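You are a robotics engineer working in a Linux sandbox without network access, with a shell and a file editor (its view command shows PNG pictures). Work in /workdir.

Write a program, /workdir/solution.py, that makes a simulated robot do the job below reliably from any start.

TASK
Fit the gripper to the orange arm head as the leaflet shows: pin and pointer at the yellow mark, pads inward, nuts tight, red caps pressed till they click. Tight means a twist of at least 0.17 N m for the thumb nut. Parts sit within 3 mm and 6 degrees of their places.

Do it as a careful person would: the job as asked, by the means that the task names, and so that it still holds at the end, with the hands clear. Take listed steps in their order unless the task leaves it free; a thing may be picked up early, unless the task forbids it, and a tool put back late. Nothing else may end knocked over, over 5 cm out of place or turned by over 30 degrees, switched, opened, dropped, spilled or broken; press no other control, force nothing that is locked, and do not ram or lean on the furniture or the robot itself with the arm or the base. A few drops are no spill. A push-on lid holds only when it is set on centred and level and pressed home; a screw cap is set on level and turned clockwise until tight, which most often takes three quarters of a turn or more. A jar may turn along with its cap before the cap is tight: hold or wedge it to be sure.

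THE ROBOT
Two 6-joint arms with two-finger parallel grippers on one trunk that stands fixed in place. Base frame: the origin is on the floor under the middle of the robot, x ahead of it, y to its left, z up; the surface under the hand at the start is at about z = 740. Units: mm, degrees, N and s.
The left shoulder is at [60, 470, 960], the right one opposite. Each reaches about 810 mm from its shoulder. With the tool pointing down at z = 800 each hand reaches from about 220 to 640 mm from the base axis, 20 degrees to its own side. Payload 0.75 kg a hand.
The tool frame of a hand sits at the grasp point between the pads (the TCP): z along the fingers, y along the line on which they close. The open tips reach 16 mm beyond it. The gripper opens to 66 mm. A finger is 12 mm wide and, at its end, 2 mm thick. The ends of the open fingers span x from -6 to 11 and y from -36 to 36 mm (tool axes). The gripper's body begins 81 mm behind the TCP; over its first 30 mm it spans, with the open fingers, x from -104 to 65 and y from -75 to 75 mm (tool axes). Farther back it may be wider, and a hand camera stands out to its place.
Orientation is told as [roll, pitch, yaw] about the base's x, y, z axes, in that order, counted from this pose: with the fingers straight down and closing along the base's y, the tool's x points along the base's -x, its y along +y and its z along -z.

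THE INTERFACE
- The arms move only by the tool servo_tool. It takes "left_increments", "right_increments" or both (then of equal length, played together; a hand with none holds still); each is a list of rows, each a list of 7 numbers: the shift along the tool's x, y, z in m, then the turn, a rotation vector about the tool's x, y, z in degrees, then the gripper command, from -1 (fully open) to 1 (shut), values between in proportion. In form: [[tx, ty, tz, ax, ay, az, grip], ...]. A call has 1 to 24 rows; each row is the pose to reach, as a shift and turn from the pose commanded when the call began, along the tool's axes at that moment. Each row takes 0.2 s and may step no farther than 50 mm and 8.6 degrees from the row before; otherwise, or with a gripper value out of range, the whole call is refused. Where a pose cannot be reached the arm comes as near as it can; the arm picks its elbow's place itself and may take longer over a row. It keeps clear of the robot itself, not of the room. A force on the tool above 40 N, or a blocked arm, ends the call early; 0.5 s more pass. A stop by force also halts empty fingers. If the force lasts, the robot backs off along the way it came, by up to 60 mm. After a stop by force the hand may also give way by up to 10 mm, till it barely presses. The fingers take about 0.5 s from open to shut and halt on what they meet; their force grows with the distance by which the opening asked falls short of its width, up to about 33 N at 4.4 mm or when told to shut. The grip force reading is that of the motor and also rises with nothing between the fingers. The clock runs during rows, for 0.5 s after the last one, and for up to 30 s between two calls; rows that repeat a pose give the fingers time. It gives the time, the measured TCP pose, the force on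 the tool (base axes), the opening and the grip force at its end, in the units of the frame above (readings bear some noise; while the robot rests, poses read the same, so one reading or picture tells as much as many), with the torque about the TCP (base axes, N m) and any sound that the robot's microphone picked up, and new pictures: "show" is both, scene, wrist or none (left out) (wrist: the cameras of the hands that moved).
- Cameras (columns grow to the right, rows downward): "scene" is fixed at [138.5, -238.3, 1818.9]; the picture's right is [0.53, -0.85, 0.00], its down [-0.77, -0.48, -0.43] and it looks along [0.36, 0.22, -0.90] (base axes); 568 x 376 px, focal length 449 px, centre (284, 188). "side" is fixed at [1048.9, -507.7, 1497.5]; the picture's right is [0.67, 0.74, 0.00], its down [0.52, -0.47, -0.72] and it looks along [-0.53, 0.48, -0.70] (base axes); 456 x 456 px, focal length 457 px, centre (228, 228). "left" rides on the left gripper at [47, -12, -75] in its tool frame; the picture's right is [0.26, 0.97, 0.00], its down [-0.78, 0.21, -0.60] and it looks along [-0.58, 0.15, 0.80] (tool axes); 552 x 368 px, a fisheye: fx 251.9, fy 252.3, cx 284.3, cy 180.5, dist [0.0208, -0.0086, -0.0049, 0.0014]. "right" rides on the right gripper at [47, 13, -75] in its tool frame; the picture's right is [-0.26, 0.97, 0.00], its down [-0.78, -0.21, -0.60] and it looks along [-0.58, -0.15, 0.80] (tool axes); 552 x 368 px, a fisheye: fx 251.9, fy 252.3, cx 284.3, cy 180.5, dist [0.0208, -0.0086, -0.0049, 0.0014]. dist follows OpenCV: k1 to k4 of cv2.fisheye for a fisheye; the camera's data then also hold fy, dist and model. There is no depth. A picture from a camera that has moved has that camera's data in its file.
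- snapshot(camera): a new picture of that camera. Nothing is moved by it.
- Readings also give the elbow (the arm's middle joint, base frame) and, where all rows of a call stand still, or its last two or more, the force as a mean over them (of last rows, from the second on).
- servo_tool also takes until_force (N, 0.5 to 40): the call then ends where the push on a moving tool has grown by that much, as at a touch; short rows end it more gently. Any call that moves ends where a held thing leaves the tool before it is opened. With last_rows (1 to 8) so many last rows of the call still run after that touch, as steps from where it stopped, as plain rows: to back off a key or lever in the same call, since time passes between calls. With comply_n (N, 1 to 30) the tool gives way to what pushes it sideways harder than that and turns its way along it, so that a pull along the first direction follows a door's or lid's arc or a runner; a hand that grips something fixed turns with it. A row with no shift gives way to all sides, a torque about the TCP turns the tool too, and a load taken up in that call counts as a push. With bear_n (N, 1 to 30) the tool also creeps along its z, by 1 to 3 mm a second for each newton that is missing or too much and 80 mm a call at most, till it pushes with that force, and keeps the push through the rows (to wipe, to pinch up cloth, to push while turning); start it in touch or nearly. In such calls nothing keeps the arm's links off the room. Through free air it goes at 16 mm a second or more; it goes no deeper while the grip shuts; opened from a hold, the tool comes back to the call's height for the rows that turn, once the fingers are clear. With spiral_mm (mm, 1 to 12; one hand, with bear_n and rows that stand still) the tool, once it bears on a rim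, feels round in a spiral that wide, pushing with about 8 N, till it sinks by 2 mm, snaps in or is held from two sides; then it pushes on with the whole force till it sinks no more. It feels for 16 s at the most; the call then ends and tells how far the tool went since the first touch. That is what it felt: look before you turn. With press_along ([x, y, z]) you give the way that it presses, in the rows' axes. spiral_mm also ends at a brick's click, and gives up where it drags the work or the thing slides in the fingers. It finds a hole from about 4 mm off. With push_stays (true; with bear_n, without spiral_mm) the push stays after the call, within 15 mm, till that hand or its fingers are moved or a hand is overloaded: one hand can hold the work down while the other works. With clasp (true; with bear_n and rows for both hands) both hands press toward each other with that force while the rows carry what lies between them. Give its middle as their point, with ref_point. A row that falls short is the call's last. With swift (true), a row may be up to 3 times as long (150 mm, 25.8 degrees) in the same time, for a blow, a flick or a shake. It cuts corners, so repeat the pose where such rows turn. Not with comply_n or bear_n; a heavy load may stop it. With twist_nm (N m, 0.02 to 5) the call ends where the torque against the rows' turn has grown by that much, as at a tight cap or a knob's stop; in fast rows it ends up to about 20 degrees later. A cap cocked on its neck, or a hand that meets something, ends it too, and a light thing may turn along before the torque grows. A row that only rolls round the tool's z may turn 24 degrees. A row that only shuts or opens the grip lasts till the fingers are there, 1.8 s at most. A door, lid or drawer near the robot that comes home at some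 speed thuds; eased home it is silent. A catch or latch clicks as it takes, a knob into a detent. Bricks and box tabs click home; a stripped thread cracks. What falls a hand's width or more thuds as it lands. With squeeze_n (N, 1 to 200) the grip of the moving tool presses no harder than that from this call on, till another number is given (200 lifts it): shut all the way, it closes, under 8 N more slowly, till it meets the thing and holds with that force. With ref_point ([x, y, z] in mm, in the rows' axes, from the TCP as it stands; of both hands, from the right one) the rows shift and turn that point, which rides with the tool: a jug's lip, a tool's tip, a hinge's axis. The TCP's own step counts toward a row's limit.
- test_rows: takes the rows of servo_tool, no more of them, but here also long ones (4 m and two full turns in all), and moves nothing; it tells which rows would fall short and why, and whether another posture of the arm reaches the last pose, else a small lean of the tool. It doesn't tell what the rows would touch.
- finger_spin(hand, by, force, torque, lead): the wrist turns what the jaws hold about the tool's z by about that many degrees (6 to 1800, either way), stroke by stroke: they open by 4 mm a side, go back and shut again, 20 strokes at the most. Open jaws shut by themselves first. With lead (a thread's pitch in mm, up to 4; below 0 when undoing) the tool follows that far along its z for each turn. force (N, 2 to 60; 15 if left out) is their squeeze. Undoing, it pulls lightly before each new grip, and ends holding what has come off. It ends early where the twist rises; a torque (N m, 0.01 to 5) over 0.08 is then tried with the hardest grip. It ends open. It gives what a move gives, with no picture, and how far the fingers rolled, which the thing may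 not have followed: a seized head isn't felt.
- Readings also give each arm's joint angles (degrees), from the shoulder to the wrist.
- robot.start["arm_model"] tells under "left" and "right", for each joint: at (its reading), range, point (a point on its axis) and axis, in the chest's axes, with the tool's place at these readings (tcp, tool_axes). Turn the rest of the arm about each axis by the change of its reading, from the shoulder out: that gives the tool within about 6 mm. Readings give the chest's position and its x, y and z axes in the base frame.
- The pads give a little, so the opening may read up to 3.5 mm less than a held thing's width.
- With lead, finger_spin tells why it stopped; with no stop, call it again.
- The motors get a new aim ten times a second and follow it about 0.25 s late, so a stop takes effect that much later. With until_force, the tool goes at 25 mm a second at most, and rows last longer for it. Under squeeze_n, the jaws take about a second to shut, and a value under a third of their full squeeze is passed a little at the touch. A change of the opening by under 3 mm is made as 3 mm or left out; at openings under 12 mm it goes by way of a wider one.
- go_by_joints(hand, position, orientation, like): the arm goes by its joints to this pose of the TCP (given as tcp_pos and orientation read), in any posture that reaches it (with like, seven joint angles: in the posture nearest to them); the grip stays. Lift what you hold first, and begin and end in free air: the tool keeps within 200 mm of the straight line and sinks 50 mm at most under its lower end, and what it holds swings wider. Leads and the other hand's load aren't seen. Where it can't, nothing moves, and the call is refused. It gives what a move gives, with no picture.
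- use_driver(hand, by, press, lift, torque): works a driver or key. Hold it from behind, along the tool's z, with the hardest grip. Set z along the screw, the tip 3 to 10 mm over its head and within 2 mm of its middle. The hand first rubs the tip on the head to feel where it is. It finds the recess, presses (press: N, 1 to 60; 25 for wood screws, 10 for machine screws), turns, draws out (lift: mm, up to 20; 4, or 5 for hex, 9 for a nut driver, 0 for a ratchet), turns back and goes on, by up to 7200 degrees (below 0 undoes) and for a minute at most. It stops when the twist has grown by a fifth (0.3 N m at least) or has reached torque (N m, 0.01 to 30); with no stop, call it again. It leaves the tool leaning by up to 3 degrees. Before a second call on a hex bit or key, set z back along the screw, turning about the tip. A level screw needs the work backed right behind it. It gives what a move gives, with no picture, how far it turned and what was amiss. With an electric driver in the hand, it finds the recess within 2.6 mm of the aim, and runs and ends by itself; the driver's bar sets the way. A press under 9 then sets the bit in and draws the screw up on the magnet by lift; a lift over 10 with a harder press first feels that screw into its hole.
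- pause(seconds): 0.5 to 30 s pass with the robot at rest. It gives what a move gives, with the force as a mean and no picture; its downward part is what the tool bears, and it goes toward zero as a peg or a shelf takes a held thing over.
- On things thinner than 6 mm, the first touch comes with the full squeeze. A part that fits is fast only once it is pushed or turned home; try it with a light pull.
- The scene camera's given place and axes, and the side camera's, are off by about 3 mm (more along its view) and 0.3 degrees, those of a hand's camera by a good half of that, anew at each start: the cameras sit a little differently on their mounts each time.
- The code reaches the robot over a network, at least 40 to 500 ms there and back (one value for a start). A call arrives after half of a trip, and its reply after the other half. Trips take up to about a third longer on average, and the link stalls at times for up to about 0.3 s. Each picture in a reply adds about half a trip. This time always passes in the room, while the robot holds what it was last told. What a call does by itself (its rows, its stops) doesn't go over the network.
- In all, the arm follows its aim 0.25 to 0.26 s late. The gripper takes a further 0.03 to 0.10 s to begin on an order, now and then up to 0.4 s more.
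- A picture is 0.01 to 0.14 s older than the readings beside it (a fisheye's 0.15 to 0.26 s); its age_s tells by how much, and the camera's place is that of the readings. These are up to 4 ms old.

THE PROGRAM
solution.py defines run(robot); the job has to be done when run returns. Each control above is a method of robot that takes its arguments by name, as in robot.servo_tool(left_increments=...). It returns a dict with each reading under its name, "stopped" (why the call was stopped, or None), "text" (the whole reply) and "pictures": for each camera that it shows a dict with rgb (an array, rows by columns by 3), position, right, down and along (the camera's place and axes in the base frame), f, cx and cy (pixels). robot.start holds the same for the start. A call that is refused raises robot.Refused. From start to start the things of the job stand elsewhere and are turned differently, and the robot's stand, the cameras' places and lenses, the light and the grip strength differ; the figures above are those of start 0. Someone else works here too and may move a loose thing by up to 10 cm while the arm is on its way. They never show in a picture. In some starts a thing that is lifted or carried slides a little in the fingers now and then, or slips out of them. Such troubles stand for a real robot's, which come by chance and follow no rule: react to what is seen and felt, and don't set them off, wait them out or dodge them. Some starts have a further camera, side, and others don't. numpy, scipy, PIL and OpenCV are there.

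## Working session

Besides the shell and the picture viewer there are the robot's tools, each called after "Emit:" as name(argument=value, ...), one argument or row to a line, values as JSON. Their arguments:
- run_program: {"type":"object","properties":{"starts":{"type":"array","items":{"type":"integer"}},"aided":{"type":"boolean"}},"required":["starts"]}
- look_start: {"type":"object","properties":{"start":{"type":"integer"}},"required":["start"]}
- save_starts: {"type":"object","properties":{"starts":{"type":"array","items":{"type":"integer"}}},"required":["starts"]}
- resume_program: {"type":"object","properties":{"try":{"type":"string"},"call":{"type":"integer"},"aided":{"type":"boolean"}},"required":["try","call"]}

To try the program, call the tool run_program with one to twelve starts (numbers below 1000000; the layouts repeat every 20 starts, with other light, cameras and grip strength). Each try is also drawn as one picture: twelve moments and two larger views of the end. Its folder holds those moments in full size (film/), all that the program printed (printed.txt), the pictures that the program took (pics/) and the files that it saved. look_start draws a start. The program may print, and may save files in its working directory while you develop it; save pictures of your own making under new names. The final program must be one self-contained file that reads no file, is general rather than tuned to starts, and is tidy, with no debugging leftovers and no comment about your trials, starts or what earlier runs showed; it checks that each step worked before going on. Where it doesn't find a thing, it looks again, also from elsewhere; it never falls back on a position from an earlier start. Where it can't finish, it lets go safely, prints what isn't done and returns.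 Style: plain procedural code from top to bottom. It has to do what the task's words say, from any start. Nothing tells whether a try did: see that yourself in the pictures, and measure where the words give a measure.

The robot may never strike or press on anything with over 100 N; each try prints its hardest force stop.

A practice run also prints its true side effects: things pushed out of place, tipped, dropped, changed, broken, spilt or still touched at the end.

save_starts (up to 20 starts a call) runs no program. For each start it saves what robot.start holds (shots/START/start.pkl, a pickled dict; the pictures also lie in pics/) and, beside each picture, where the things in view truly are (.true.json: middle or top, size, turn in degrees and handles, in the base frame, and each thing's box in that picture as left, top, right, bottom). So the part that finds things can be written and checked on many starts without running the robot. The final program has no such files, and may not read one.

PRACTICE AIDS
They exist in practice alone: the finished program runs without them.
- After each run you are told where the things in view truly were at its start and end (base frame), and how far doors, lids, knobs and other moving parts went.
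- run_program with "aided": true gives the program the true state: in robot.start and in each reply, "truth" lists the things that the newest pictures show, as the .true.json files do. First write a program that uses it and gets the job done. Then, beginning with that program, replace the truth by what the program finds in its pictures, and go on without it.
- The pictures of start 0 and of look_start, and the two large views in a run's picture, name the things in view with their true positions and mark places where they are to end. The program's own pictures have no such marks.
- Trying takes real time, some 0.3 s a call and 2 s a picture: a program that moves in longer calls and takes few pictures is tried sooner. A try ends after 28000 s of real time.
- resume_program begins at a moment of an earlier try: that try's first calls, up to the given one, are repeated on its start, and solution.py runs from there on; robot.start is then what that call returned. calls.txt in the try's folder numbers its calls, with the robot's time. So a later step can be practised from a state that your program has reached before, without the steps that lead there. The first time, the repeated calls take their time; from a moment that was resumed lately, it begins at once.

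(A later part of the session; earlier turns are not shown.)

```bash
cd /workdir && cat src/a_geometry.py src/d_motion.py
```

```text
"""Fit the gripper kit to the orange arm head, in the order of the leaflet.

Units are mm, degrees and N. A pose is a 4 x 4 matrix. The parts are found with the scene camera and measured with the
hand cameras, by fitting models of their shapes to the pictures. Each arm is first calibrated on the head's flange.
"""
import itertools
import re

import cv2
import numpy as np
from scipy.optimize import least_squares
from scipy.sparse import csr_matrix
from scipy.sparse.csgraph import dijkstra
from scipy.spatial import ConvexHull
from scipy.spatial.transform import Rotation

inv, norm = np.linalg.inv, np.linalg.norm


class Trouble(Exception):
    """A step did not work."""


class Missing(Trouble):
    """A part is nowhere to be seen."""


# ---------------------------------------------------------------- poses and the arms' geometry

def pose(shift=(0, 0, 0), turn=(0, 0, 0)):
    T = np.eye(4)
    T[:3, :3] = cv2.Rodrigues(np.radians(np.array(turn, float)))[0]
    T[:3, 3] = shift
    return T


def twist(T):
    """The shift and the turn of a pose, as six numbers."""
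    return np.r_[T[:3, 3], Rotation.from_matrix(T[:3, :3]).as_rotvec(degrees=True)]


def upright(x, y, z, yaw=0.0):
    return pose((x, y, z), (0, 0, yaw))


def raised(T, height):
    return pose((0, 0, height)) @ T


def carried(T, points):
    return np.asarray(points, float) @ T[:3, :3].T + T[:3, 3]


def yaw_of(T):
    return np.degrees(np.arctan2(T[1, 0] - T[0, 1], T[0, 0] + T[1, 1]))


def tilt_of(T):
    return np.degrees(np.arccos(np.clip(T[2, 2], -1, 1)))


HANDS = ("left", "right")
SIDE = {"left": 1, "right": -1}
UPPER_ARM, FOREARM, HAND_LENGTH = np.hypot(59.5, 300), 300.05, 199.8
ELBOW_BEND = np.degrees(np.arctan2(59.5, 300))
JOINT_LOW = np.array([-168, -98, 9, -167, 7, -167])  # the joints' ranges, less what their readings may be off
JOINT_HIGH = np.array([168, 68, 170, 167, 118, 167])
DOWN = pose(turn=(0, 180, 0))
TIP = pose((5, 0, 15.5))  # the point between the fingertips, in the tool frame
OFF_CENTRE = -0.8  # where the fingers meet, along the tool's y


def shoulder(hand):
    return np.array([60, 470 * SIDE[hand], 960.0])


def links(hand, q):
    """The frames of the six joints and of the tool at these joint angles."""
    s = -SIDE[hand]
    frames = [pose(shoulder(hand), (0, 0, s * q[0]))]
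    for shift, turn in (((0, 0, 0), (0, q[1], 0)), ((59.5, 0, 300), (0, q[2], 0)), ((0, 0, FOREARM), (0, 0, s * q[3])),
                        ((0, 0, 0), (0, q[4], 0)), ((0, 0, 0), (0, 0, s * q[5])), ((0, 0, HAND_LENGTH), (0, 0, 0))):
        frames.append(frames[-1] @ pose(shift, turn))
    return frames


def forward(hand, q):
    return links(hand, q)[-1]


def jacobian(hand, q, point=None):
    """How a point of the tool shifts (mm) and the tool turns (degrees), in base axes, for a degree of each joint."""
    frames, s = links(hand, q), -SIDE[hand]
    point = frames[-1][:3, 3] if point is None else point
    axes = np.array([s * F[:3, 2] if i in (0, 3, 5) else F[:3, 1] for i, F in enumerate(frames[:6])])
    return np.c_[np.radians(np.cross(axes, [point - F[:3, 3] for F in frames[:6]])), axes].T


def difference(goal, T):
    """The shift and the turn, in base axes, that take T to the goal."""
    return np.r_[goal[:3, 3] - T[:3, 3], twist(goal @ inv(T))[3:]]


def wrist_reach(hand, T):
    """The way from the shoulder to the wrist for this tool pose, or for each of a stack of poses."""
    return T[..., :3, 3] - HAND_LENGTH * T[..., :3, 2] - shoulder(hand)


def backward(hand, T):
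    """The joint angles for this tool pose, or for each of a stack of poses."""
    s, (x, y, z) = -SIDE[hand], wrist_reach(hand, T).T
    bend = np.arccos(np.clip((x * x + y * y + z * z - UPPER_ARM ** 2 - FOREARM ** 2) / (2 * UPPER_ARM * FOREARM), -1, 1))
    heading = np.arctan2(y, x)
    rise = np.arctan2(np.hypot(x, y), z) - np.arctan2(FOREARM * np.sin(bend), UPPER_ARM + FOREARM * np.cos(bend))
    ch, sh, cp, sp = np.cos(heading), np.sin(heading), np.cos(rise + bend), np.sin(rise + bend)
    forearm = np.array([[ch * cp, sh * cp, -sp], [-sh, ch, 0 * sh], [ch * sp, sh * sp, cp]])
    M = np.einsum("ij...,...jk->ik...", forearm, T[..., :3, :3])
    q = [s * heading, rise, bend, s * np.arctan2(M[1, 2], M[0, 2]), np.arccos(np.clip(M[2, 2], -1, 1)),
         s * np.arctan2(M[2, 1], -M[2, 0])]
    return np.degrees(q).T + [0, -ELBOW_BEND, ELBOW_BEND, 0, 0, 0]


def tool_at(point, yaw=0.0, lean=0.0):
    """The tool pose with the fingertips at this point, leant about the closing line so that they point towards yaw."""
    return pose(point, (0, 0, yaw)) @ pose(turn=(0, -lean, 0)) @ DOWN @ inv(TIP)


# ---------------------------------------------------------------- what is known

world = {}  # the robot, its last readings, the head's pose, and the things on the table and on the head
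arms = {}  # for each hand: its last command, its calibration, how its joints trail, and what it holds


def ask(control, **arguments):
    reply = getattr(world["robot"], control)(**arguments)
    if "left_tcp_pos" in reply:
        world["reading"] = reply
    for sound in re.findall("snap|click|pop", str(reply.get("heard", ""))):
        world["clicked"] = sound != "pop"
    return reply


def reading(hand, name):
    return np.array(world["reading"][f"{hand}_{name}"], float)


def read_pose(hand):
    T = pose(reading(hand, "tcp_pos"))
    T[:3, :3] = Rotation.from_euler("xyz", reading(hand, "orientation"), degrees=True).as_matrix()
    return T @ DOWN


def read_joints(hand):
    """The joint readings, sharpened with the finer reading of the tool's pose."""
    q = np.delete(reading(hand, "joint angles"), 2)
    J = jacobian(hand, q)
    return q + np.linalg.solve(J.T @ J + 0.5 * np.eye(6), J.T @ difference(read_pose(hand), forward(hand, q)))


def joints(hand):
    return read_joints(hand) + arms[hand]["offsets"]


def tool(hand):
    return forward(hand, joints(hand))


def head_model():
    """The head with the parts fitted so far, in its own frame."""
    return HEAD + [s for kind, seat in world["fitted"] for s in placed(MODELS[kind], seat)]


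def head_solids():
    return [] if world["head"] is None else placed(head_model(), world["head"])


def obstacles(*but):
    parts = [part for part in world["loose"] if not any(part is other for other in but)]
    return head_solids() + [dict(s, margin=3) for part in parts for s in solids_of(part["kind"], part["pose"])] + [ROBOT_STAND]


def look(camera):
    """A new view from the scene camera or from a hand's camera."""
    picture = ask("snapshot", camera=camera)["pictures"][camera]
    table = table_colour(picture["rgb"])
    if table is not None:
        world["greens"].setdefault(camera, []).append(table)
    greens = world["greens"].get(camera, [np.array([117.0, 150, 122])])
    view = make_view(picture, camera_pose(picture), np.median(greens, 0))
    if camera in HANDS:
        view.update(joints=read_joints(camera), tool=tool(camera), pose=tool(camera) @ arms[camera]["mount"],
                    jaws=jaw_solids(reading(camera, "grip_width")))
    return view


# ---------------------------------------------------------------- keeping clear

def filled(corners, spacing):
    """Points along a closed outline."""
    return np.concatenate([np.linspace(a, b, int(norm(b - a) / spacing) + 1, endpoint=False)
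                           for a, b in zip(corners, np.roll(corners, -1, 0))])


def box_points(x0, x1, y0, y1, z0, z1, spacing=14):
    axes = [np.linspace(a, b, int((b - a) / spacing) + 2) for a, b in ((x0, x1), (y0, y1), (z0, z1))]
    grid = np.stack(np.meshgrid(*axes), -1).reshape(-1, 3)
    return grid[((grid == grid.min(0)) | (grid == grid.max(0))).any(1)]


JAW_POINTS = np.concatenate([filled(jaw_corners([np.interp(-z, -JAW[:, 0], column) for column in JAW.T], 0, 1), 4 - z / 12)
                             for z in (15.5, 12, 8, 4, 0, -4, -9, -14, -20, -26, -32, -38, -46, -52, -58, -68, -80)])
PALM_POINTS = np.concatenate([box_points(-24, 24, -75, 75, -111, -81), box_points(38, 66, -25, 25, -96, -70, 10),
                              box_points(-105, -55, -28, 28, -145, -100), box_points(-34, 34, -34, 34, -235, -125, 40)])
HAND_CORNERS = np.array([[0.6, 0, 15.5, 1], [9.9, 0, 15.5, 1], [68, 0, -67, 1], [-109, 0, -95, 1]])  # lowest when it leans


def hand_points(openings, load=None):
    """Points on the hand at one or more openings and on what it holds, in the tool frame, and the room that each should keep."""
    jaw = np.concatenate([JAW_POINTS + [0, opening / 2, 0] for opening in np.atleast_1d(openings)])
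    points = np.concatenate([jaw, jaw * [1, -1, 1], PALM_POINTS])
    room = 0.06 * np.maximum(norm(points[:, [0, 2]] - TIP[[0, 2], 3], axis=1) - 40, 0)
    outline = carried(load["pose"], OUTLINES[load["kind"]]) if load else np.zeros((0, 3))
    return np.r_[points, outline], np.r_[room, np.zeros(len(outline))]


def clearance(T, shape, solids):
    """The least room left between the hand's shape at this pose and the table, the walls or the solids."""
    points, room = carried(T, shape[0]), shape[1]
    near = within(solids, points.min(0) - 30, points.max(0) + 30)
    walls = [np.maximum(on_map(grid, points), points[:, 2] - top) - 4 for top, grid in world["walls"]]
    return (np.minimum.reduce([distances(near, points), points[:, 2] - TABLE_Z, *walls]) - room).min()


def strain(hand, T):
    """How awkward this tool pose, or each of a stack of poses, is for the arm; infinite where it is out of reach."""
    stretch, q = norm(wrist_reach(hand, T), axis=-1), backward(hand, T)
    roll, bend, spin = q.T[3:]
    fine = (210 < stretch) & (stretch < 599) & ((JOINT_LOW < q) & (q < JOINT_HIGH)).all(-1) & (bend > 16) & (abs(roll) < 125)
    cost = (np.maximum(stretch - 560, 0) / 26) ** 2 + (np.maximum(40 - bend, 0) / 16) ** 2 + (roll / 90) ** 2 + (spin / 200) ** 2
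    return np.where(fine, cost, np.inf)


def within_reach(hand, T, stretch=600.5):
    """The pose, drawn in towards the shoulder where it lies too far out."""
    d = wrist_reach(hand, T)
    share = min(np.sqrt(max(stretch ** 2 - d[2] ** 2, 0)) / np.hypot(d[0], d[1]), 1)
    return pose((share - 1) * d * [1, 1, 0]) @ T


def straight(hand, start, goal, step):
    """Joint angles along the straight way from one tool pose to another."""
    way = difference(goal @ TIP, start @ TIP)
    count = int(max(norm(way[:3]) / step, norm(way[3:]) * 4 / step)) + 1
    poses = [pose((start @ TIP)[:3, 3] + share * way[:3], share * way[3:]) @ pose(turn=twist(start)[3:]) @ inv(TIP)
             for share in np.arange(1, count + 1) / count]
    return [backward(hand, within_reach(hand, T)) for T in poses]


def swing(hand, start, end, step):
    """Joint angles along the even way from one posture to another."""
    poses = [forward(hand, q) for q in np.linspace(start, end, 9)]
    ways = np.array([difference(b, a) for a, b in zip(poses, poses[1:])])
    count = int(max(8 * norm(ways[:, :3], axis=1).max(), 40 * norm(ways[:, 3:], axis=1).max(), 5 * abs(end - start).max()) / step) + 1
    return list(np.linspace(start, end, count + 1)[1:])


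def route(hand, goal):
    """A way to the goal that keeps clear of everything: up, across and down again, no higher than it has to."""
    arm, start, solids = arms[hand], tool(hand), obstacles()
    shape, step = hand_points(reading(hand, "grip_width"), arm["load"]), 24 if arm["load"] else 34
    ends = np.array([start[:3, 3], goal[:3, 3]])
    least = min(clearance(T, shape, solids) for T in (start, goal))
    best = (-np.inf, None)
    for level in range(int(ends[:, 2].min()), 1180, 30):
        up, over = (within_reach(hand, raised(T, max(level - T[2, 3], 0))) for T in (start, goal))
        path = straight(hand, start, up, step * 0.6)
        path += swing(hand, path[-1], backward(hand, over), step) + straight(hand, over, goal, step * 0.6)
        path, spare = list(np.clip(path, JOINT_LOW - 2, JOINT_HIGH + 2)), np.inf
        for q in [q for a, b in zip([path[0]] + path, path) for q in ((a + b) / 2, b)]:
            T = forward(hand, q)
            wanted = min(22, least - 1 + 0.35 * norm(ends[:, :2] - T[:2, 3], axis=1).min())
            spare = min(spare, clearance(T, shape, solids) - wanted)
            if spare < best[0]:
                break
        if spare >= 0:
            return path
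        best = max(best, (spare, path), key=lambda option: option[0])
    if best[0] < -6:
        raise Trouble(f"the {hand} hand has no clear way")
    return best[1]


# ---------------------------------------------------------------- moving
# Each joint sags under its load and, by friction, stops short of its command; the commands allow for both. Rows count
# from the commanded pose, which is not told, so it is reckoned anew after each free move.

WEIGHT = dict(plate=0.25, body=1.3)  # as a share of an arm link's
SHOULDER_LIFT = 36.5  # the torque that the shoulder lifts with ease; at 5 per cent more it stalls
STIFFNESS = np.array([2.4, 3.5, 2.4, 0.5, 0.5, 0.5])  # N m for a degree


def gravity(hand, q, kind):
    """The torque on each joint from the arm's weight and from a part of this kind in the hand, in link weights times mm per degree."""
    points = np.array([F[:3, 3] for F in links(hand, q)])
    masses = ((1, (points[1] + points[2]) / 2, 2), (1, (points[2] + points[3]) / 2, 3), (1.2, (3 * points[5] + points[6]) / 4, 6),
              (WEIGHT.get(kind, 0), points[6], 6))
    return -sum(mass * jacobian(hand, q, point)[2] * (np.arange(6) < count) for mass, point, count in masses)


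def overload(hand, T, kind):
    """By how many per cent a part of this kind at this tool pose loads the shoulder beyond what it lifts with ease."""
    return max(100 * (gravity(hand, backward(hand, T), kind)[1] / SHOULDER_LIFT - 1), 0)


def trail(hand, q):
    """For each joint in this posture: how far it sags beyond its command, and how far friction holds it back."""
    load = arms[hand]["load"]
    lever = gravity(hand, q, load and load["kind"])
    return lever * [0, 0.066, 0.07, 0.4, 0.3, 0], abs(lever) * [0, 0.028, 0.012, 0, 0, 0] + [0.31, 0.17, 0.34, 0.05, 0.08, 0.18]


def send(hand, poses, **options):
    """Command these poses of the tool, one for each row. Gives the last reply."""
    arm, steps = arms[hand], []
    for T in poses:
        last = steps[-1] if steps else arm["sent"]
        way = twist(inv(last) @ T)
        count = int(max(norm(way[:3]) / 48, norm(way[3:]) / 8.3)) + 1
        steps += [last @ pose(way[:3] * i / count, way[3:] * i / count) for i in range(1, count + 1)]
    for first in range(0, len(steps), 24):
        batch = steps[first:first + 24]
        rows = [[*(twist(inv(arm["sent"]) @ T) * [1e-3, 1e-3, 1e-3, 1, 1, 1]).tolist(), 1 - arm["opening"] / 33] for T in batch]
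        reply = ask("servo_tool", **{f"{hand}_increments": rows}, **options)
        arm["sent"] = batch[-1]
        if reply["stopped"]:
            arm["sent"] = read_pose(hand)
            break
        if "out of reach" in reply["text"]:
            arm["sent"] = forward(hand, read_joints(hand) - trail(hand, joints(hand))[0])
            return dict(reply, stopped="out of reach")
    return reply


def follow(hand, path, free=True, push=0.0, **options):
    """Take the joints along this path, which is free if it ends in free air, with a downward push (N) for all or each row."""
    arm, here, way, commands = arms[hand], joints(hand), np.zeros(6), []
    for q, force in zip(path, np.broadcast_to(push, len(path))):
        moves = abs(q - here) > 0.025
        way, here = np.where(moves, np.sign(q - here), way), np.where(moves, q, here)
        sag, friction = trail(hand, q)
        torques = -force * np.degrees(jacobian(hand, q, (forward(hand, q) @ TIP)[:3, 3])[2]) / 1000
        commands.append(q - arm["offsets"] - sag + way * friction + torques / STIFFNESS)
    reply = send(hand, [forward(hand, q) for q in commands], **options)
    if free and not reply["stopped"]:
        miss = joints(hand) - path[-1]
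        chance = np.clip(miss, -0.5, 0.5) * [0.2, 0.2, 0.2, 0.5, 0.5, 0.5] * abs(way) + np.clip(miss, -friction, friction) * (way == 0)
        arm["sent"] = forward(hand, commands[-1] + miss - chance)
    return reply


def glide(hand, goal, step=8.0, **options):
    return follow(hand, straight(hand, tool(hand), goal, step), **options)


def travel(hand, goal):
    for other in HANDS:
        if other != hand and norm(goal[:3, 3] - rest_pose(hand)[:3, 3]) > 1:
            park(other)
    reply = follow(hand, route(hand, goal))
    if reply["stopped"]:
        raise Trouble(f"the {hand} arm was stopped: {reply['stopped']}")


def settle(hand, goal, point=TIP, within=0.8, tries=4):
    """Bring a point of the tool to where it lies at the goal; its height matters least. Gives the miss that is left."""
    weight = np.array([1, 1, 0.3, 1, 1, 1])
    for attempt in range(tries + 1):
        q = joints(hand)
        now = forward(hand, q) @ point
        miss = difference(goal @ point, now) * weight
        if attempt == tries or max(norm(miss[:3]), norm(miss[3:])) < within or reading(hand, "ft_force")[2] > 12:
            return norm(miss[:3])
        J = jacobian(hand, q, now[:3, 3]) * weight[:, None]
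        step = np.linalg.solve(J.T @ J + 0.1 * np.eye(6), J.T @ miss)
        follow(hand, [q + step / 2, q + step])


def grip(hand, opening, rows=3, **options):
    """Open or shut the fingers while the arm rests."""
    arms[hand]["opening"] = float(np.clip(opening, 0, 66))
    return send(hand, [arms[hand]["sent"]] * rows, **options)


def vantages(hand, kind, T, distance, solids):
    """Tool poses from which this hand's camera sees a part at this pose well, best first and well apart."""
    middle, outline = middle_of(kind, T), carried(T, OUTLINES[kind]) + [0, 0, 1]
    heading, shape, options, chosen = np.degrees(np.arctan2(*(middle - shoulder(hand))[1::-1])), hand_points(66), [], []
    for yaw, lean, more in itertools.product(range(-75, 76, 25), (-30, -10, 10, 25, 40, 55), (0, 30, 70)):
        stand = tool_at(middle, heading + yaw, lean) @ pose((0.25 * (distance + more), 0, -distance - more))
        if np.isfinite(strain(hand, stand)) and clearance(stand, shape, solids) > 15:
            eye = (stand @ arms[hand]["mount"])[:3, 3]
            hidden = (cast(solids, eye, outline - eye)[0] < 1).mean()
            options.append((0.4 * strain(hand, stand) + 8 * hidden + more / 40 + (lean / 50) ** 2, stand, eye))
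    for _, stand, eye in sorted(options, key=lambda option: option[0]):
        if all(norm(eye - other) > 90 for _, other in chosen):
            chosen.append((stand, eye))
    return [stand for stand, _ in chosen]


def look_from(hand, stand):
    travel(hand, stand)
    grip(hand, 66, 2)
    return look(hand)


def rest_pose(hand):
    return tool_at((100, 225 * SIDE[hand], 1030), -80 * SIDE[hand])


def take_over(hand):
    """Go to the rest pose by the joints; from then on the commanded pose is known."""
    T = rest_pose(hand)
    ask("go_by_joints", hand=hand, position=T[:3, 3].tolist(),
        orientation=Rotation.from_matrix((T @ DOWN)[:3, :3]).as_euler("xyz", degrees=True).tolist())
    arms[hand]["sent"] = T


def park(hand):
    if norm(tool(hand)[:3, 3] - rest_pose(hand)[:3, 3]) > 60:
        travel(hand, rest_pose(hand))
        take_over(hand)


# ---------------------------------------------------------------- calibration
# The joints stand some degrees from where they are read. Pictures of the flange tell by how much.

def refine_calibration():
    """Fit the head's pose, the joints' offsets and the cameras' mounts to all sightings of the head."""
    def unpack(x):
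        own = {hand: (y[:6], arms[hand]["given mount"] @ pose(y[6:9], y[9:])) for hand, y in zip(HANDS, x[4:].reshape(2, 12))}
        return upright(*x[:4]), own

    def misses(x):
        head, own = unpack(x)
        seen = [weight @ twist(inv(head) @ forward(hand, q + own[hand][0]) @ own[hand][1] @ T)
                for hand, q, T, weight in world["sightings"]]
        return np.r_[np.concatenate(seen), (x - world["first guess"]) / spread]

    spread = np.r_[7, 7, 1, 0.4, np.tile([1, 1, 1, 4, 4, 4, 1.2, 1.2, 1.2, 0.2, 0.2, 0.2], 2)]
    world["calibration"] = least_squares(misses, world["calibration"], loss="soft_l1", f_scale=2, x_scale=spread, max_nfev=12).x
    world["head"], own = unpack(world["calibration"])
    for hand in HANDS:
        arms[hand]["offsets"], arms[hand]["mount"] = own[hand]


def sight_head(hand, view, rough):
    """Measure the head in this view and add that to the calibration. Tells whether it was seen well."""
    model, T = head_model(), world["head"]
    axis = pose(view["pose"][:3, 3]) @ pose(turn=twist(view["tool"])[3:])
    turns = (-6, -3, 0, 3, 6) if rough else (0,)
    T = max((match_colours(view, model, axis @ pose(turn=(0, 0, turn)) @ inv(axis) @ T, 54 if rough else 24, ground=None)
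             for turn in turns), key=lambda match: match[0])[1]
    starts = [T @ pose(turn=(0, 0, turn)) for turn in (0, -3, 3)] + [world["head"]]
    T = max((fit_edges(view, model, T, (10, 10, 10, 4, 4, 4), (8, 6, 4, 3, 2, 1.5)) for T in starts), key=lambda fit: fit[0])[1]
    found, T, information = fit_edges(view, model, T, (10, 10, 10, 4, 4, 4), (2, 1.5, 1, 1))
    if found < 0.6:
        return False
    doubt = 4 * inv(information + 1e-4 * np.eye(6)) + np.diag([0.25, 0.25, 0.25, 0.05, 0.05, 0.05]) ** 2
    world["sightings"].append((hand, view["joints"], inv(view["pose"]) @ T, np.linalg.cholesky(inv(doubt)).T))
    refine_calibration()
    return True


def calibrate(hand):
    """Look at the flange from several postures that differ as much as possible."""
    centre, solids, shape = world["head"][:3, 3], obstacles(), hand_points(66)
    heading = np.degrees(np.arctan2(*(centre - shoulder(hand))[1::-1]))
    stands = [(yaw, lean, back) for yaw in (0, -35, 35, -65, 65) for lean in (25, 10, 35, -10) for back in (125, 85)]
    poses = [tool_at(centre, heading + yaw, lean) @ pose((-22, 0, -back)) for yaw, lean, back in stands]
    poses = [within_reach(hand, T, 585) for T in poses if norm(within_reach(hand, T, 585)[:3, 3] - T[:3, 3]) < 50]
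    poses = [T for T in poses if strain(hand, T) < 4.5 and clearance(T, shape, solids) > 22]
    tried, good = [], 0
    while good < 5 and len(tried) < min(len(poses), 12):
        aim = max(poses, key=lambda T: min(norm(backward(hand, T) - q) for q in tried)) if good else poses[len(tried)]
        tried.append(backward(hand, aim))
        good += sight_head(hand, look_from(hand, within_reach(hand, raised(aim, 0 if good else 20))), rough=good < 2)
    if good < 3:
        raise Trouble(f"the {hand} hand's camera does not see the flange well")
```

```bash
cd /workdir && cat src/e_plan.py
```

```text
# ---------------------------------------------------------------- keeping track of the loose parts
# A loose part has a kind, a pose, and the ground that it rests on (None: it is stuck in its seat).

# The steps of the leaflet: each part and its seat on the head.
STEPS = [("pin", upright(0, -PIN_Y, -14.5)), ("ring", upright(0, 0, -13.5)), ("plate", upright(0, 0, 0, -90)),
         ("body", upright(0, 0, 12, -90)), ("washer", upright(0, -STUD_Y, 20)), ("washer", upright(0, STUD_Y, 20)),
         ("nut", upright(0, -STUD_Y, 29)), ("nut", upright(0, STUD_Y, 29)),
         ("finger", upright(POST_X, 0, 59.5, -90)), ("finger", upright(-POST_X, 0, 59.5, 90)),
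         ("cap", upright(POST_X, 0, 71.7)), ("cap", upright(-POST_X, 0, 71.7))]


def kinds_left():
    return [kind for kind, _ in STEPS[len(world["fitted"]):]]


def known(kind):
    return [part for part in world["loose"] if part["kind"] == kind]


def missing(kind):
    return kinds_left().count(kind) - len(known(kind))


def overlap(a, b):
    return distances(solids_of(b["kind"], b["pose"]), middle_of(a["kind"], a["pose"])[None] * [1, 1, 0])[0] < 8


def doubt(part, share):
    """Trust this part less, and likewise any fallen part that shows in its place later on."""
    part["sure"] *= share
    world["doubts"].append(middle_of(part["kind"], part["pose"]))


def note_parts(view):
    """Bring the list of loose parts up to date with this view."""
    head, eye, kinds = head_solids(), view["pose"][:3, 3], sorted(set(kinds_left()))
    area = (world["walls"][0][1] > 6) & (world["table"] > 4) & (np.hypot(MAP_X - eye[0], MAP_Y - eye[1]) < 450)
    parts = find_parts(view, kinds, head, area)
    for kind in world["fallen"].intersection(kinds):
        for part in find_fallen(view, kind, obstacles(*known(kind)), area):
            doubts = sum(norm(middle_of(kind, part["pose"]) - place) < 20 for place in world["doubts"])
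            parts.append(dict(part, sure=part["sure"] * 0.65 ** doubts))
    for part in world["loose"]:
        kind, T, ground = part["kind"], part["pose"], part["ground"]
        if not ground or norm(T[:3, 3] - eye) > 420 or share_shown(view, kind, T, obstacles(part)) < 0.7:
            parts.append(dict(part, fresh=not ground))
        elif match_colours(view, model_of(kind, T), T, 12, head, ground)[0] > 0.45:
            parts.append(dict(part, fresh=True, sure=0.8 * part["sure"]))
    world["loose"] = kept = []
    for part in sorted(parts, key=lambda part: -part["sure"]):
        if missing(part["kind"]) and part["sure"] > 0.25 and not any(overlap(part, p) or overlap(p, part) for p in kept):
            kept.append(part)


def overview(hand, variant):
    """Views of the table on this hand's side, from places that differ with the variant."""
    y, yaw = ((250, 0), (130, -25), (370, 15), (60, -50))[variant % 4]
    views = []
    for x, lean in ((260, 0), (390, 0), (500, 5)):
        T = within_reach(hand, tool_at((x - 15 * (variant % 3), y * SIDE[hand], 985), yaw * SIDE[hand], lean), 590)
        if np.isfinite(strain(hand, T)):
            views.append(look_from(hand, T))
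    return views


def search(kind, count, rounds):
    """Look over the table, from ever new places, till so many parts of this kind are known."""
    for attempt in range(rounds):
        if len(known(kind)) >= count:
            return
        if attempt == 2:
            world["fallen"].add(kind)
        world["searches"] += 1
        for view in overview(HANDS[world["searches"] % 2], world["searches"] // 2):
            note_parts(view)


def recover(hand, kind):
    """Look for a part that has dropped: below the hand, then round the head, then all over the table."""
    world["fallen"].add(kind)
    below = upright(*(tool(hand) @ TIP)[:2, 3], TABLE_Z)
    places = [world["head"]] if distances(head_solids(), below[None, :3, 3])[0] < 0 else [below, world["head"]]
    for place in places:
        for stand in vantages(hand, kind, place, 130, obstacles())[:3]:
            if missing(kind):
                note_parts(look_from(hand, stand))
    search(kind, kinds_left().count(kind), 4)


# ---------------------------------------------------------------- choosing a hand and a grip
# The flange lies at the edge of the arms' reach, so the tool mostly has to lean. A part that no hand can both take and
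# fit is first set down in a better place, and one that has fallen over is stood up by the same means.

# Where the fingertips go on each part: x, y, the height from above and from below, the tool's turns, the part's width,
# and the least and the most that the tool may lean against the part's upright.
HOLDS = {"pin": [(0, 0, 15.3, 9.7, (0,), 12, -90, 90)], "ring": [(0, 0, 14.8, 9.2, (0,), 28, -90, 90)],
         "plate": [(0, 0, 2, 2, (0, 180), 50, -54, 54)],
         "body": [(0, 0, 20, 20, (90, 270), 42, -54, 54),
                  (29, 0, 1.5, 1.5, (0,), 32, -54, -12), (29, 0, 1.5, 1.5, (180,), 32, 24, 54),
                  (-29, 0, 1.5, 1.5, (180,), 32, -54, -12), (-29, 0, 1.5, 1.5, (0,), 32, 24, 54)],
         "washer": [(0, 0, 1.5, 7.5, (0,), 22, -90, 90)], "nut": [(0, 0, 11, 22, (0,), 24, -174, 180)],
         "finger": [(0, -19.6, 33, 33, (90, 270), 24, -174, 180), (0, -21.6, 35, 45, (0, 180), 12.7, -90, 90)],
         "cap": [(0, 0, 6, 13, (0,), 18, -174, 180)]}
MOST_LEAN = dict.fromkeys(MODELS, 55) | dict(finger=91, cap=91)  # a cap behind its finger is only reached from the side

# How far above its seat each part first meets what takes it.
DEPTH = dict(pin=14.5, ring=13.5, plate=37, body=25, washer=17, nut=8, finger=21, cap=9.5)
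HOVER = 7.0
FIRST_TURN = 40  # a nut is turned this far before the fingers first let go of it


def grasps(kind):
    """All ways to hold a part, each with the tool's pose in the part's frame and the lever that makes the part pivot."""
    ways = []
    for x, y, low, high, yaws, width, least, most in HOLDS[kind]:
        for yaw, lean in itertools.product(yaws, range(least, most + 1, 6)):
            height = np.interp(abs(lean), (0, 50, 130, 180), (low, low + 3.8, high - 3.8, high))
            beyond = 4 * np.sign(lean) * (55 < abs(lean) < 125)
            ways.append(dict(tool=upright(x, y, height, yaw) @ tool_at((beyond, 0, 0), 0, lean), width=width, lean=lean,
                             lever=abs(carried(upright(0, 0, 0, -yaw), (x, y, 0))[0])))
    return ways


def symmetries(kind):
    """The turns about its own axes that leave a part as it is."""
    turns = [pose(turn=(0, 0, turn)) for turn in (range(0, 360, 5) if kind in ROUND else (0,))]
    flip = pose(2 * MIDDLES[kind], (0, 180, 0))
    return np.array(turns + [T @ flip for T in turns if kind in REVERSIBLE])


GRASPS, SYMMETRIES = ({kind: table(kind) for kind in MODELS} for table in (grasps, symmetries))


def gap(grasp, ground):
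    """How far the fingers open round a part that rests on this ground, or in its seat."""
    return min(grasp["width"] + (16 if ground == "table" else 11 if ground else 7 if grasp["lean"] < 55 else -1), 66)


def stands_at(hand, kind, place, ways):
    """For each of these grasps: the tool poses that hold a part at this place, and how awkward each is for the arm."""
    T = place["pose"]
    stands = (T @ SYMMETRIES[kind]) @ np.array([grasp["tool"] for grasp in ways])[:, None]
    lean = np.degrees(np.arctan2(-stands[..., 2, 0], -stands[..., 2, 2]))
    fine = (abs(stands[..., 2, 1]) < 0.07) & (abs(lean) < MOST_LEAN[kind])
    fine[fine] = (stands[fine][:, 2] @ HAND_CORNERS.T).min(1) > TABLE_Z
    if place["ground"]:
        onward, weight, blind = pose((0, 0, 40)), 0.5, 0
    else:
        onward = T @ pose((0, 0, DEPTH[kind] + HOVER), (0, 0, -FIRST_TURN * (kind == "nut"))) @ inv(T)
        weight, blind = 1, (np.minimum(lean[fine], 0) / 20) ** 2
    costs = np.full(fine.shape, np.inf)
    costs[fine] = weight * (strain(hand, stands[fine]) + strain(hand, onward @ stands[fine])) + (lean[fine] / 45) ** 2 + blind
    return stands, costs


def best_stand(hand, kind, place, grasp, solids):
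    """The cost of holding a part at this place with this grasp, clear of the solids, and the tool's best pose for that."""
    (stands,), (costs,) = stands_at(hand, kind, place, [grasp])
    shape, best = hand_points([gap(grasp, place["ground"]), grasp["width"] - 3]), (np.inf, None)
    for i in np.argsort(costs):
        if costs[i] >= best[0] - 0.05:
            break
        room = clearance(raised(stands[i], 6), shape, solids)
        cost = costs[i] + (max(6 - room, 0) / 2) ** 2 + overload(hand, stands[i], kind) ** 2 * (0.15 if place["ground"] else 0.6)
        if cost < best[0] and room > 0.2 and clearance(stands[i], shape, solids) > 0.2:
            best = (cost, stands[i])
    return best


def free_places(kind, rests, solids):
    """Places near the table's middle, and for a cap on the flange, where this part would rest clear of the others."""
    cells = map_points(np.ones(MAP_X.shape, bool), TABLE_Z)
    room = np.minimum.reduce([distances(solids, cells).reshape(MAP_X.shape), world["walls"][0][1] - 10, world["table"] + 4])
    poses = [spun(kind, resting(kind, rest, np.array([0, 0, TABLE_Z])), turn)
             for rest in rests for turn in ((0,) if spins_freely(kind, rest) else range(0, 360, 30))]
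    spots = np.array([(x, y, 0) for x in range(270, 560, 15) for y in range(-400, 401, 15)], float)
    spare = np.array([on_map(room, (spots[:, None] + carried(T, OUTLINES[kind])).reshape(-1, 3)).reshape(len(spots), -1).min(1) for T in poses])
    rank, chosen, places = np.hypot(spots[:, 0] - 330, spots[:, 1]) - 2 * np.minimum(spare.max(0), 45), [], []
    for i in np.argsort(rank):
        if len(chosen) < 12 and spare[:, i].max() > 12 and all(norm(spots[i] - other) > 60 for other in chosen):
            chosen.append(spots[i])
            places += [dict(pose=pose(spots[i]) @ T, ground="table") for T, left in zip(poses, spare[:, i]) if left > 12]
    if kind == "cap":
        flange = [world["head"] @ upright(a * x, b * y, 0) for a, b in itertools.product((1, -1), (1, -1)) for x, y in ((49, 44), (40, 52))]
        places += [dict(pose=T, ground="grey") for T in flange if distances(solids, T[None, :3, 3] + [0, 0, 5])[0] > 4]
    return places


def plan(part, seat):
    """The first move of the cheapest chain of moves that takes this part to its seat; its cost is infinite if there is none.

    The chain runs through a graph of places and of ways to hold the part. Its links are checked for room when first used.
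    """
    kind, solids = part["kind"], obstacles(part)
    rests = [np.eye(4)] + (FALLEN[kind] if part["pose"][2, 2] < 0.9 else [])
    places = [part, dict(pose=world["head"] @ seat, ground=None)] + free_places(kind, rests, solids)
    ways, count, stands = list(itertools.product(HANDS, GRASPS[kind])), len(places), {}
    extra = np.add.outer([2 + world["detours"] + (place["pose"][2, 2] < 0.9) for place in places], [g["lever"] / 10 for _, g in ways])
    extra[0] += [sum(2 * np.exp(-((grasp["lean"] - lean) / 10) ** 2) for used, lean in world["tried"] if used == hand) for hand, grasp in ways]
    costs = extra + [np.concatenate([stands_at(hand, kind, place, GRASPS[kind])[1].min(1) for hand in HANDS]) for place in places]
    rows, columns = np.nonzero(np.isfinite(costs))
    graph = csr_matrix((costs[rows, columns], (rows, count + columns)), (count + len(ways),) * 2)
    while True:
        totals, following = dijkstra(graph, directed=False, indices=1, return_predecessors=True)
        if not np.isfinite(totals[0]):
            return dict(cost=np.inf, hand=HANDS[int(part["pose"][1, 3] < 0)])
        chain = [0]
        while chain[-1] != 1:
            chain.append(following[chain[-1]])
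        fresh = [(place, way - count) for place, way in map(sorted, zip(chain, chain[1:])) if (place, way - count) not in stands]
        if not fresh:
            way, target = chain[1] - count, chain[2]
            return dict(cost=totals[0], hand=ways[way][0], grasp=ways[way][1], start=stands[0, way], end=stands[target, way],
                        ground=places[target]["ground"])
        for place, way in fresh:
            cost, stands[place, way] = best_stand(ways[way][0], kind, places[place], ways[way][1], solids)
            graph[place, count + way] = cost + extra[place, way]
```

```bash
cd /workdir && sed -n 1,290p src/f_job.py
```

```text
# ---------------------------------------------------------------- measuring close by

def measure_head(view, seat, others=()):
    """The head's pose as this view shows it, surest near this seat."""
    head = world["head"]
    return fit_edges(view, head_model(), head, (2, 2, 1.5, 0.4, 0.4, 0.5), (6, 4, 3, 2, 1.5, 1), others, head @ seat)[1]


def locate(view, kind, near, heights=(0,)):
    """Look for a part at about this pose on the head, or at one of these heights straight above it.

    Gives how well it shows, its pose on the head, and the head's pose.
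    """
    model, options = model_of(kind, near), []
    head = measure_head(view, near, solids_of(kind, world["head"] @ near))
    solids, spread = placed(head_model(), head), (0.25, 0.25, 3) if len(heights) > 1 else (2, 2, 0.2)
    for height in heights:
        found, T, _ = fit_edges(view, model, head @ raised(near, height), (*spread, 0.3, 0.3, 1), (5, 3, 2, 1.5, 1), solids)
        colours = match_colours(view, model, T, 0.5, solids, ground=None)[0]
        score = found * min(colours / 0.55, 1) * (1 if height == heights[0] else 0.9)
        options.append((score, inv(head) @ T, head))
    return max(options, key=lambda option: option[0])


def inspect(hand, kind, seat, heights):
    """Look at a seat from where the hand is and, till the part shows clearly there, from other places. Gives as locate."""
    best = locate(look(hand), kind, seat, heights)
    if best[0] < 0.68:
        for stand in vantages(hand, kind, world["head"] @ seat, 50 + SIZES[kind], obstacles())[:3]:
            best = max(best, locate(look_from(hand, stand), kind, seat, heights), key=lambda option: option[0])
            if best[0] >= 0.68:
                break
    return best


def measure_loose(view, part):
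    """Measure a loose part from close by; on the head, against the head. Gives a score, its pose, and its pose in this view."""
    kind, solids = part["kind"], obstacles(part)
    if part["ground"] != "table":
        score, T, head = locate(view, kind, inv(world["head"]) @ part["pose"])
        return score, world["head"] @ T, head @ T
    score, T = measure_part(view, kind, part["pose"], solids)
    spread = (4, 4, 2, 0.01, 0.01, 0.01 if spins_freely(kind, T) else 3)
    return score, T, fit_edges(view, model_of(kind, T), T, spread, (2, 1.5, 1, 1), solids, pose(middle_of(kind, T)))[1]


def holding(hand, slack=4.5):
    load = arms[hand]["load"]
    return load is not None and abs(reading(hand, "grip_width") - load["width"] + 1) < slack


def measure_load(hand, view):
    """Measure where the held part sits between the fingers, and tell whether they still hold it well.

    It counts as having slid or pivoted only where that fits the picture clearly better.
    """
    load = arms[hand]["load"]
    if not holding(hand):
        raise Trouble(f"the {load['kind']} is not between the fingers")
    model, T, tip, solids = MODELS[load["kind"]], view["tool"] @ load["pose"], view["tool"] @ TIP, head_solids()
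    down = -tip[2, :3] * [1, 0, 1] / norm(tip[2, [0, 2]])
    slides = [pose(down * way, (0, angle, 0)) for way in (0, 4, 8, 12, 16) for angle in (0, -7, 7)]
    slides += [pose((0, 0, -back), (0, angle, 0)) @ pose((0, 0, back)) for back in (0, 6) for angle in (-16, 16, -28, 28, -42, 42)]
    slides += [pose((4, 0, 0)), pose((-4, 0, 0)), pose((0, 0, -5))]
    fits = [fit_edges(view, model, T, (1, 1, 1, 0.2, 0.2, 0.3), (4, 3, 2, 1.5, 1, 1), solids, tip)]
    fits += [fit_edges(view, model, tip @ slide @ inv(tip) @ T, (3, 1, 3, 1, 6, 1), (5, 3, 2, 1.5, 1), solids, tip) for slide in slides]
    scores = [found * np.sqrt(match_colours(view, model, fit, 0.5, solids, None)[0]) - 0.004 * norm(difference(fit, T)[3:])
              for found, fit, _ in fits]
    scores[0] += 0.12
    found, fit, _ = fits[np.argmax(scores)]
    load["pose"] = inv(view["tool"]) @ fit
    return found > 0.35 and holding(hand, 2.5)


# ---------------------------------------------------------------- taking a part and setting it down

def examine(hand, part):
    """Look at a part that may have fallen over from several sides, to tell how it rests. Tells whether it is there."""
    kind, solids = part["kind"], obstacles(part)
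    views = [look_from(hand, stand) for stand in vantages(hand, kind, part["pose"], 50, solids)[:3]]
    score, T = tell_rest(views[::-1], kind, middle_of(kind, part["pose"]), solids, part["ground"]) if views else (1, part["pose"])
    if score > 0.55:
        part["pose"] = T
    else:
        doubt(part, 0)
    return score > 0.55


def choose(kind, seat):
    """The part of this kind that is easiest to fit, freshly seen from close by, and its next move."""
    for part in world["loose"]:
        part["fresh"] = False
    for attempt in range(9):
        world["loose"] = [part for part in world["loose"] if part["sure"] > 0.2]
        search(kind, 1, 8)
        if not known(kind):
            raise Missing(f"the {kind} was not found")
        options = [(part, plan(part, seat)) for part in known(kind)]
        part, move = min(options, key=lambda option: option[1]["cost"] - 1.5 * option[0]["fresh"] - 5 * option[0]["sure"])
        hand = move["hand"]
        stands = vantages(hand, kind, part["pose"], 75 + 0.7 * SIZES[kind], obstacles(part))
        near = part["fresh"] and norm(tool(hand)[:3, 3] - part["pose"][:3, 3]) < 250
        if stands and part["ground"] == "table" and not near:
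            note_parts(look_from(hand, stands[attempt // 2 % len(stands)]))
            continue
        if kind in world["fallen"] and kind in FALLEN and part["ground"]:
            if not examine(hand, part):
                continue
            move = plan(part, seat)
        if np.isfinite(move["cost"]):
            return part, move
        doubt(part, 0)
        raise Trouble(f"no hand can take and fit the {kind}")
    raise Trouble(f"the {kind} does not show clearly")


def standoff(stand, shape, solids):
    """How far from its grip the open hand waits: above it or, where it comes from the side, behind it."""
    if stand[2, 2] > -0.55:
        return np.array([0, 0, 8]) - 28 * stand[:3, 2]
    return np.array([0, 0, next((z for z in (26, 40, 54) if clearance(raised(stand, z - 4), shape, solids) > 6), 66)])


def take(part, move):
    """Measure the part from close by, grip it and lift it."""
    hand, grasp, kind = move["hand"], move["grasp"], part["kind"]
    part["pose"], opening = move["start"] @ inv(grasp["tool"]), max(gap(grasp, part["ground"]), grasp["width"] + 4)
    away = standoff(move["start"], hand_points(max(opening, 32)), obstacles(part))
    grip(hand, max(opening, 32), 1)
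    travel(hand, within_reach(hand, pose(away) @ move["start"]))
    settle(hand, within_reach(hand, pose(away) @ move["start"]), within=2, tries=2)
    score, found, T = measure_loose(look(hand), part)
    if score < 0.55 or norm(middle_of(kind, T) - middle_of(kind, part["pose"])) > 14 or abs(difference(T, part["pose"])[5]) > 15:
        doubt(part, 0.55)
        raise Trouble(f"the {kind} is not where it was seen")
    part["pose"], stand, back = found, T @ grasp["tool"], away / norm(away)
    settle(hand, within_reach(hand, pose(away - 4 * back) @ stand), within=1, tries=3)
    grip(hand, opening, 1)
    glide(hand, stand, 4, free=False)
    if reading(hand, "ft_force")[2] > 6:
        stand = raised(stand, np.clip((tool(hand) - stand)[2, 3] + 1, 0, 2))
    if (tool(hand) - stand)[:3, 3] @ back < 7:
        settle(hand, stand, within=1.1, tries=3)
    if (tool(hand) - stand)[:3, 3] @ back > 4:
        glide(hand, pose(away) @ stand)
        raise Trouble(f"the fingers did not get round the {kind}")
    grip(hand, 0, 4)
    held = inv(tool(hand)) @ T
    held[1, 3] = inv(grasp["tool"])[1, 3] + OFF_CENTRE
    arms[hand]["load"] = dict(grasp, kind=kind, pose=pose(held[:3, 3], twist(inv(grasp["tool"]))[3:]))
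    if not holding(hand, 2.5):
        let_go(hand, part["ground"])
        world["fallen"].add(kind)
        raise Trouble(f"the fingers missed the {kind}")
    world["loose"] = [other for other in world["loose"] if other is not part]
    lift(hand, 30 if part["ground"] else DEPTH[kind] + 12)
    if not measure_load(hand, look(hand)):
        raise Trouble(f"the {kind} has slid between the fingers")


def lift(hand, height):
    """Lift what the hand has gripped. A heavy part on the table is first drawn nearer, till the shoulder can lift it."""
    load, solids, start = arms[hand]["load"], obstacles(), tool(hand)
    shape, inward = hand_points(load["width"], load), -wrist_reach(hand, start) * [1, 1, 0] / norm(wrist_reach(hand, start)[:2])
    if overload(hand, start, load["kind"]) > 2.5:
        ways = [[raised(pose(carried(pose(turn=(0, 0, turn)), way * inward)) @ start, 4) for way in range(0, 81, 10)] for turn in range(-60, 61, 15)]
        clear = [T for way in ways for T in itertools.takewhile(lambda T: clearance(T, shape, solids) > 2, way)]
        glide(hand, min(clear, key=lambda T: overload(hand, T, load["kind"]) + norm((T - start)[:3, 3]) / 20, default=start), 5)
    glide(hand, raised(tool(hand), height), 6)
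    if (tool(hand) - start)[2, 3] < 8:
        let_down(hand)
        raise Trouble(f"the {load['kind']} does not come up")


def height_above(hand, place):
    return (tool(hand) @ arms[hand]["load"]["pose"] - place)[2, 3]


def lower(hand, place, height, push=None):
    """Take the held part to this height above its place, and push down there. Gives the height that it has got to.

    The arm only moves up or down. The wrist, which has the least friction, makes up for what the part is off to the side.
    Without a push, the move is taken to end in free air.
    """
    start, level = tool(hand), [0, 1, 5]
    held = start @ arms[hand]["load"]["pose"]
    miss, J = difference(raised(place, height), held), jacobian(hand, joints(hand), held[:3, 3])[:, 3:]
    trim = 0.7 * np.linalg.solve(J[level].T @ J[level] + 0.4 * np.eye(3), J[level].T @ miss[level])
    path = [q + np.r_[0, 0, 0, trim] for q in straight(hand, start, raised(start, miss[2] - J[2] @ trim), 2.0)]
    forces = list(np.linspace(0, push, 4 + int(push / 4))) if push else []
    follow(hand, path + path[-1:] * len(forces), push is None, [0] * len(path) + forces)
    if not holding(hand):
        raise Trouble(f"the {arms[hand]['load']['kind']} has left the fingers")
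    return height_above(hand, place)


def let_go(hand, ground=None):
    """Open the fingers a little and draw them back."""
    load = arms[hand]["load"]
    grip(hand, max(gap(load, ground), load["width"] + 2.5), 3)
    arms[hand]["load"] = None
    glide(hand, raised(tool(hand) @ pose((0, 0, -40)), 8), 6)


def let_down(hand):
    """Lower the held part till it rests on whatever lies below, let go of it, and look for it anew."""
    load, solids, start = arms[hand]["load"], obstacles(), tool(hand)
    shape = hand_points(load["width"], load)
    depth = next(depth for depth in itertools.count(0, 2) if clearance(raised(start, -depth), shape, solids) < 1)
    glide(hand, raised(start, -depth), 6, free=False)
    let_go(hand, "table")
    recover(hand, load["kind"])


def set_down(hand, place, ground):
    """Set the held part down at this pose, on the table or on the flange, and see that it stays so."""
    load = arms[hand]["load"]
    travel(hand, raised(place, 20) @ inv(load["pose"]))
    measure_load(hand, look(hand))
    settle(hand, raised(place, 14) @ inv(load["pose"]), load["pose"], 1.5, 2)
    lower(hand, place, 6)
    if lower(hand, place, -2, 1.5) > 6:
        lower(hand, place, 40, 0)
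        raise Trouble(f"something is in the way of the {load['kind']}")
    let_go(hand, ground)
    part = dict(kind=load["kind"], pose=place, ground=ground, sure=0.75)
    score, found, _ = measure_loose(look(hand), part)
    world["loose"].append(dict(part, pose=found) if score > 0.55 else part)
    if score <= 0.55:
        world["fallen"].add(load["kind"])


def put_aside(hand):
    """Set the held part down on a free spot, upright if it can be, or else where it is."""
    load, solids = arms[hand]["load"], obstacles()
    kind, grasp = load["kind"], dict(load, tool=inv(load["pose"]))
    for rests, height in itertools.product(([np.eye(4)], FALLEN.get(kind, [])), (0, 2.5, 5)):
        options = [(*best_stand(hand, kind, dict(place, pose=raised(place["pose"], height)), grasp, solids), place["ground"])
                   for place in free_places(kind, rests, solids)]
        options = [(cost + norm((stand - tool(hand))[:3, 3]) / 60, stand, ground) for cost, stand, ground in options if np.isfinite(cost)]
        if options and holding(hand):
            _, stand, ground = min(options, key=lambda option: option[0])
            try:
                return set_down(hand, raised(stand @ load["pose"], -height), ground)
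            except Trouble as trouble:
                print(f"Trying elsewhere: {trouble}")
    let_down(hand)


# ---------------------------------------------------------------- fitting a part

def sight_seat(hand, seat):
    """Measure the held part and the head in one picture. Gives the seat's pose."""
    load, view = arms[hand]["load"], look(hand)
    if not measure_load(hand, view):
        raise Trouble(f"the {load['kind']} has slid between the fingers")
    held = view["tool"] @ load["pose"]
    place = measure_head(view, seat, placed(MODELS[load["kind"]], held)) @ seat
    if load["kind"] in ROUND:
        load["pose"] = load["pose"] @ pose(turn=(0, 0, yaw_of(inv(held) @ place)))
    return place


def align(hand, seat):
    """Hold the part just above its seat, by sight. Gives the seat's pose as seen from there."""
    load = arms[hand]["load"]
    place, height = world["head"] @ seat, DEPTH[load["kind"]] + HOVER
    for _ in range(4):
        stand = place @ inv(load["pose"])
        if norm(wrist_reach(hand, raised(stand, height))) > 603 or clearance(stand, hand_points(load["width"] - 2), head_solids()) < -2.5:
            raise Trouble(f"the {load['kind']} cannot be fitted as it is held")
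        if off_centre(hand, place) > 8:
            travel(hand, raised(stand, height + 8))
        settle(hand, raised(stand, height), load["pose"], 1.8, 3)
        place = sight_seat(hand, seat)
        miss = twist(inv(raised(place, height)) @ tool(hand) @ load["pose"])
        if norm(miss[:2]) < 4 and norm(miss[3:]) < 2:
            settle(hand, raised(place, height - 1) @ inv(load["pose"]), load["pose"], 1.6, 2)
            return place
    raise Trouble(f"the {load['kind']} does not come to rest over its seat")


def off_centre(hand, place):
    return norm((tool(hand) @ arms[hand]["load"]["pose"] - place)[:2, 3])


def enter(hand, place):
    """Lower the held part onto its seat and push lightly. Tells whether it has gone in; a nut, whether its thread has taken."""
    kind = arms[hand]["load"]["kind"]
    depth = DEPTH[kind]
```

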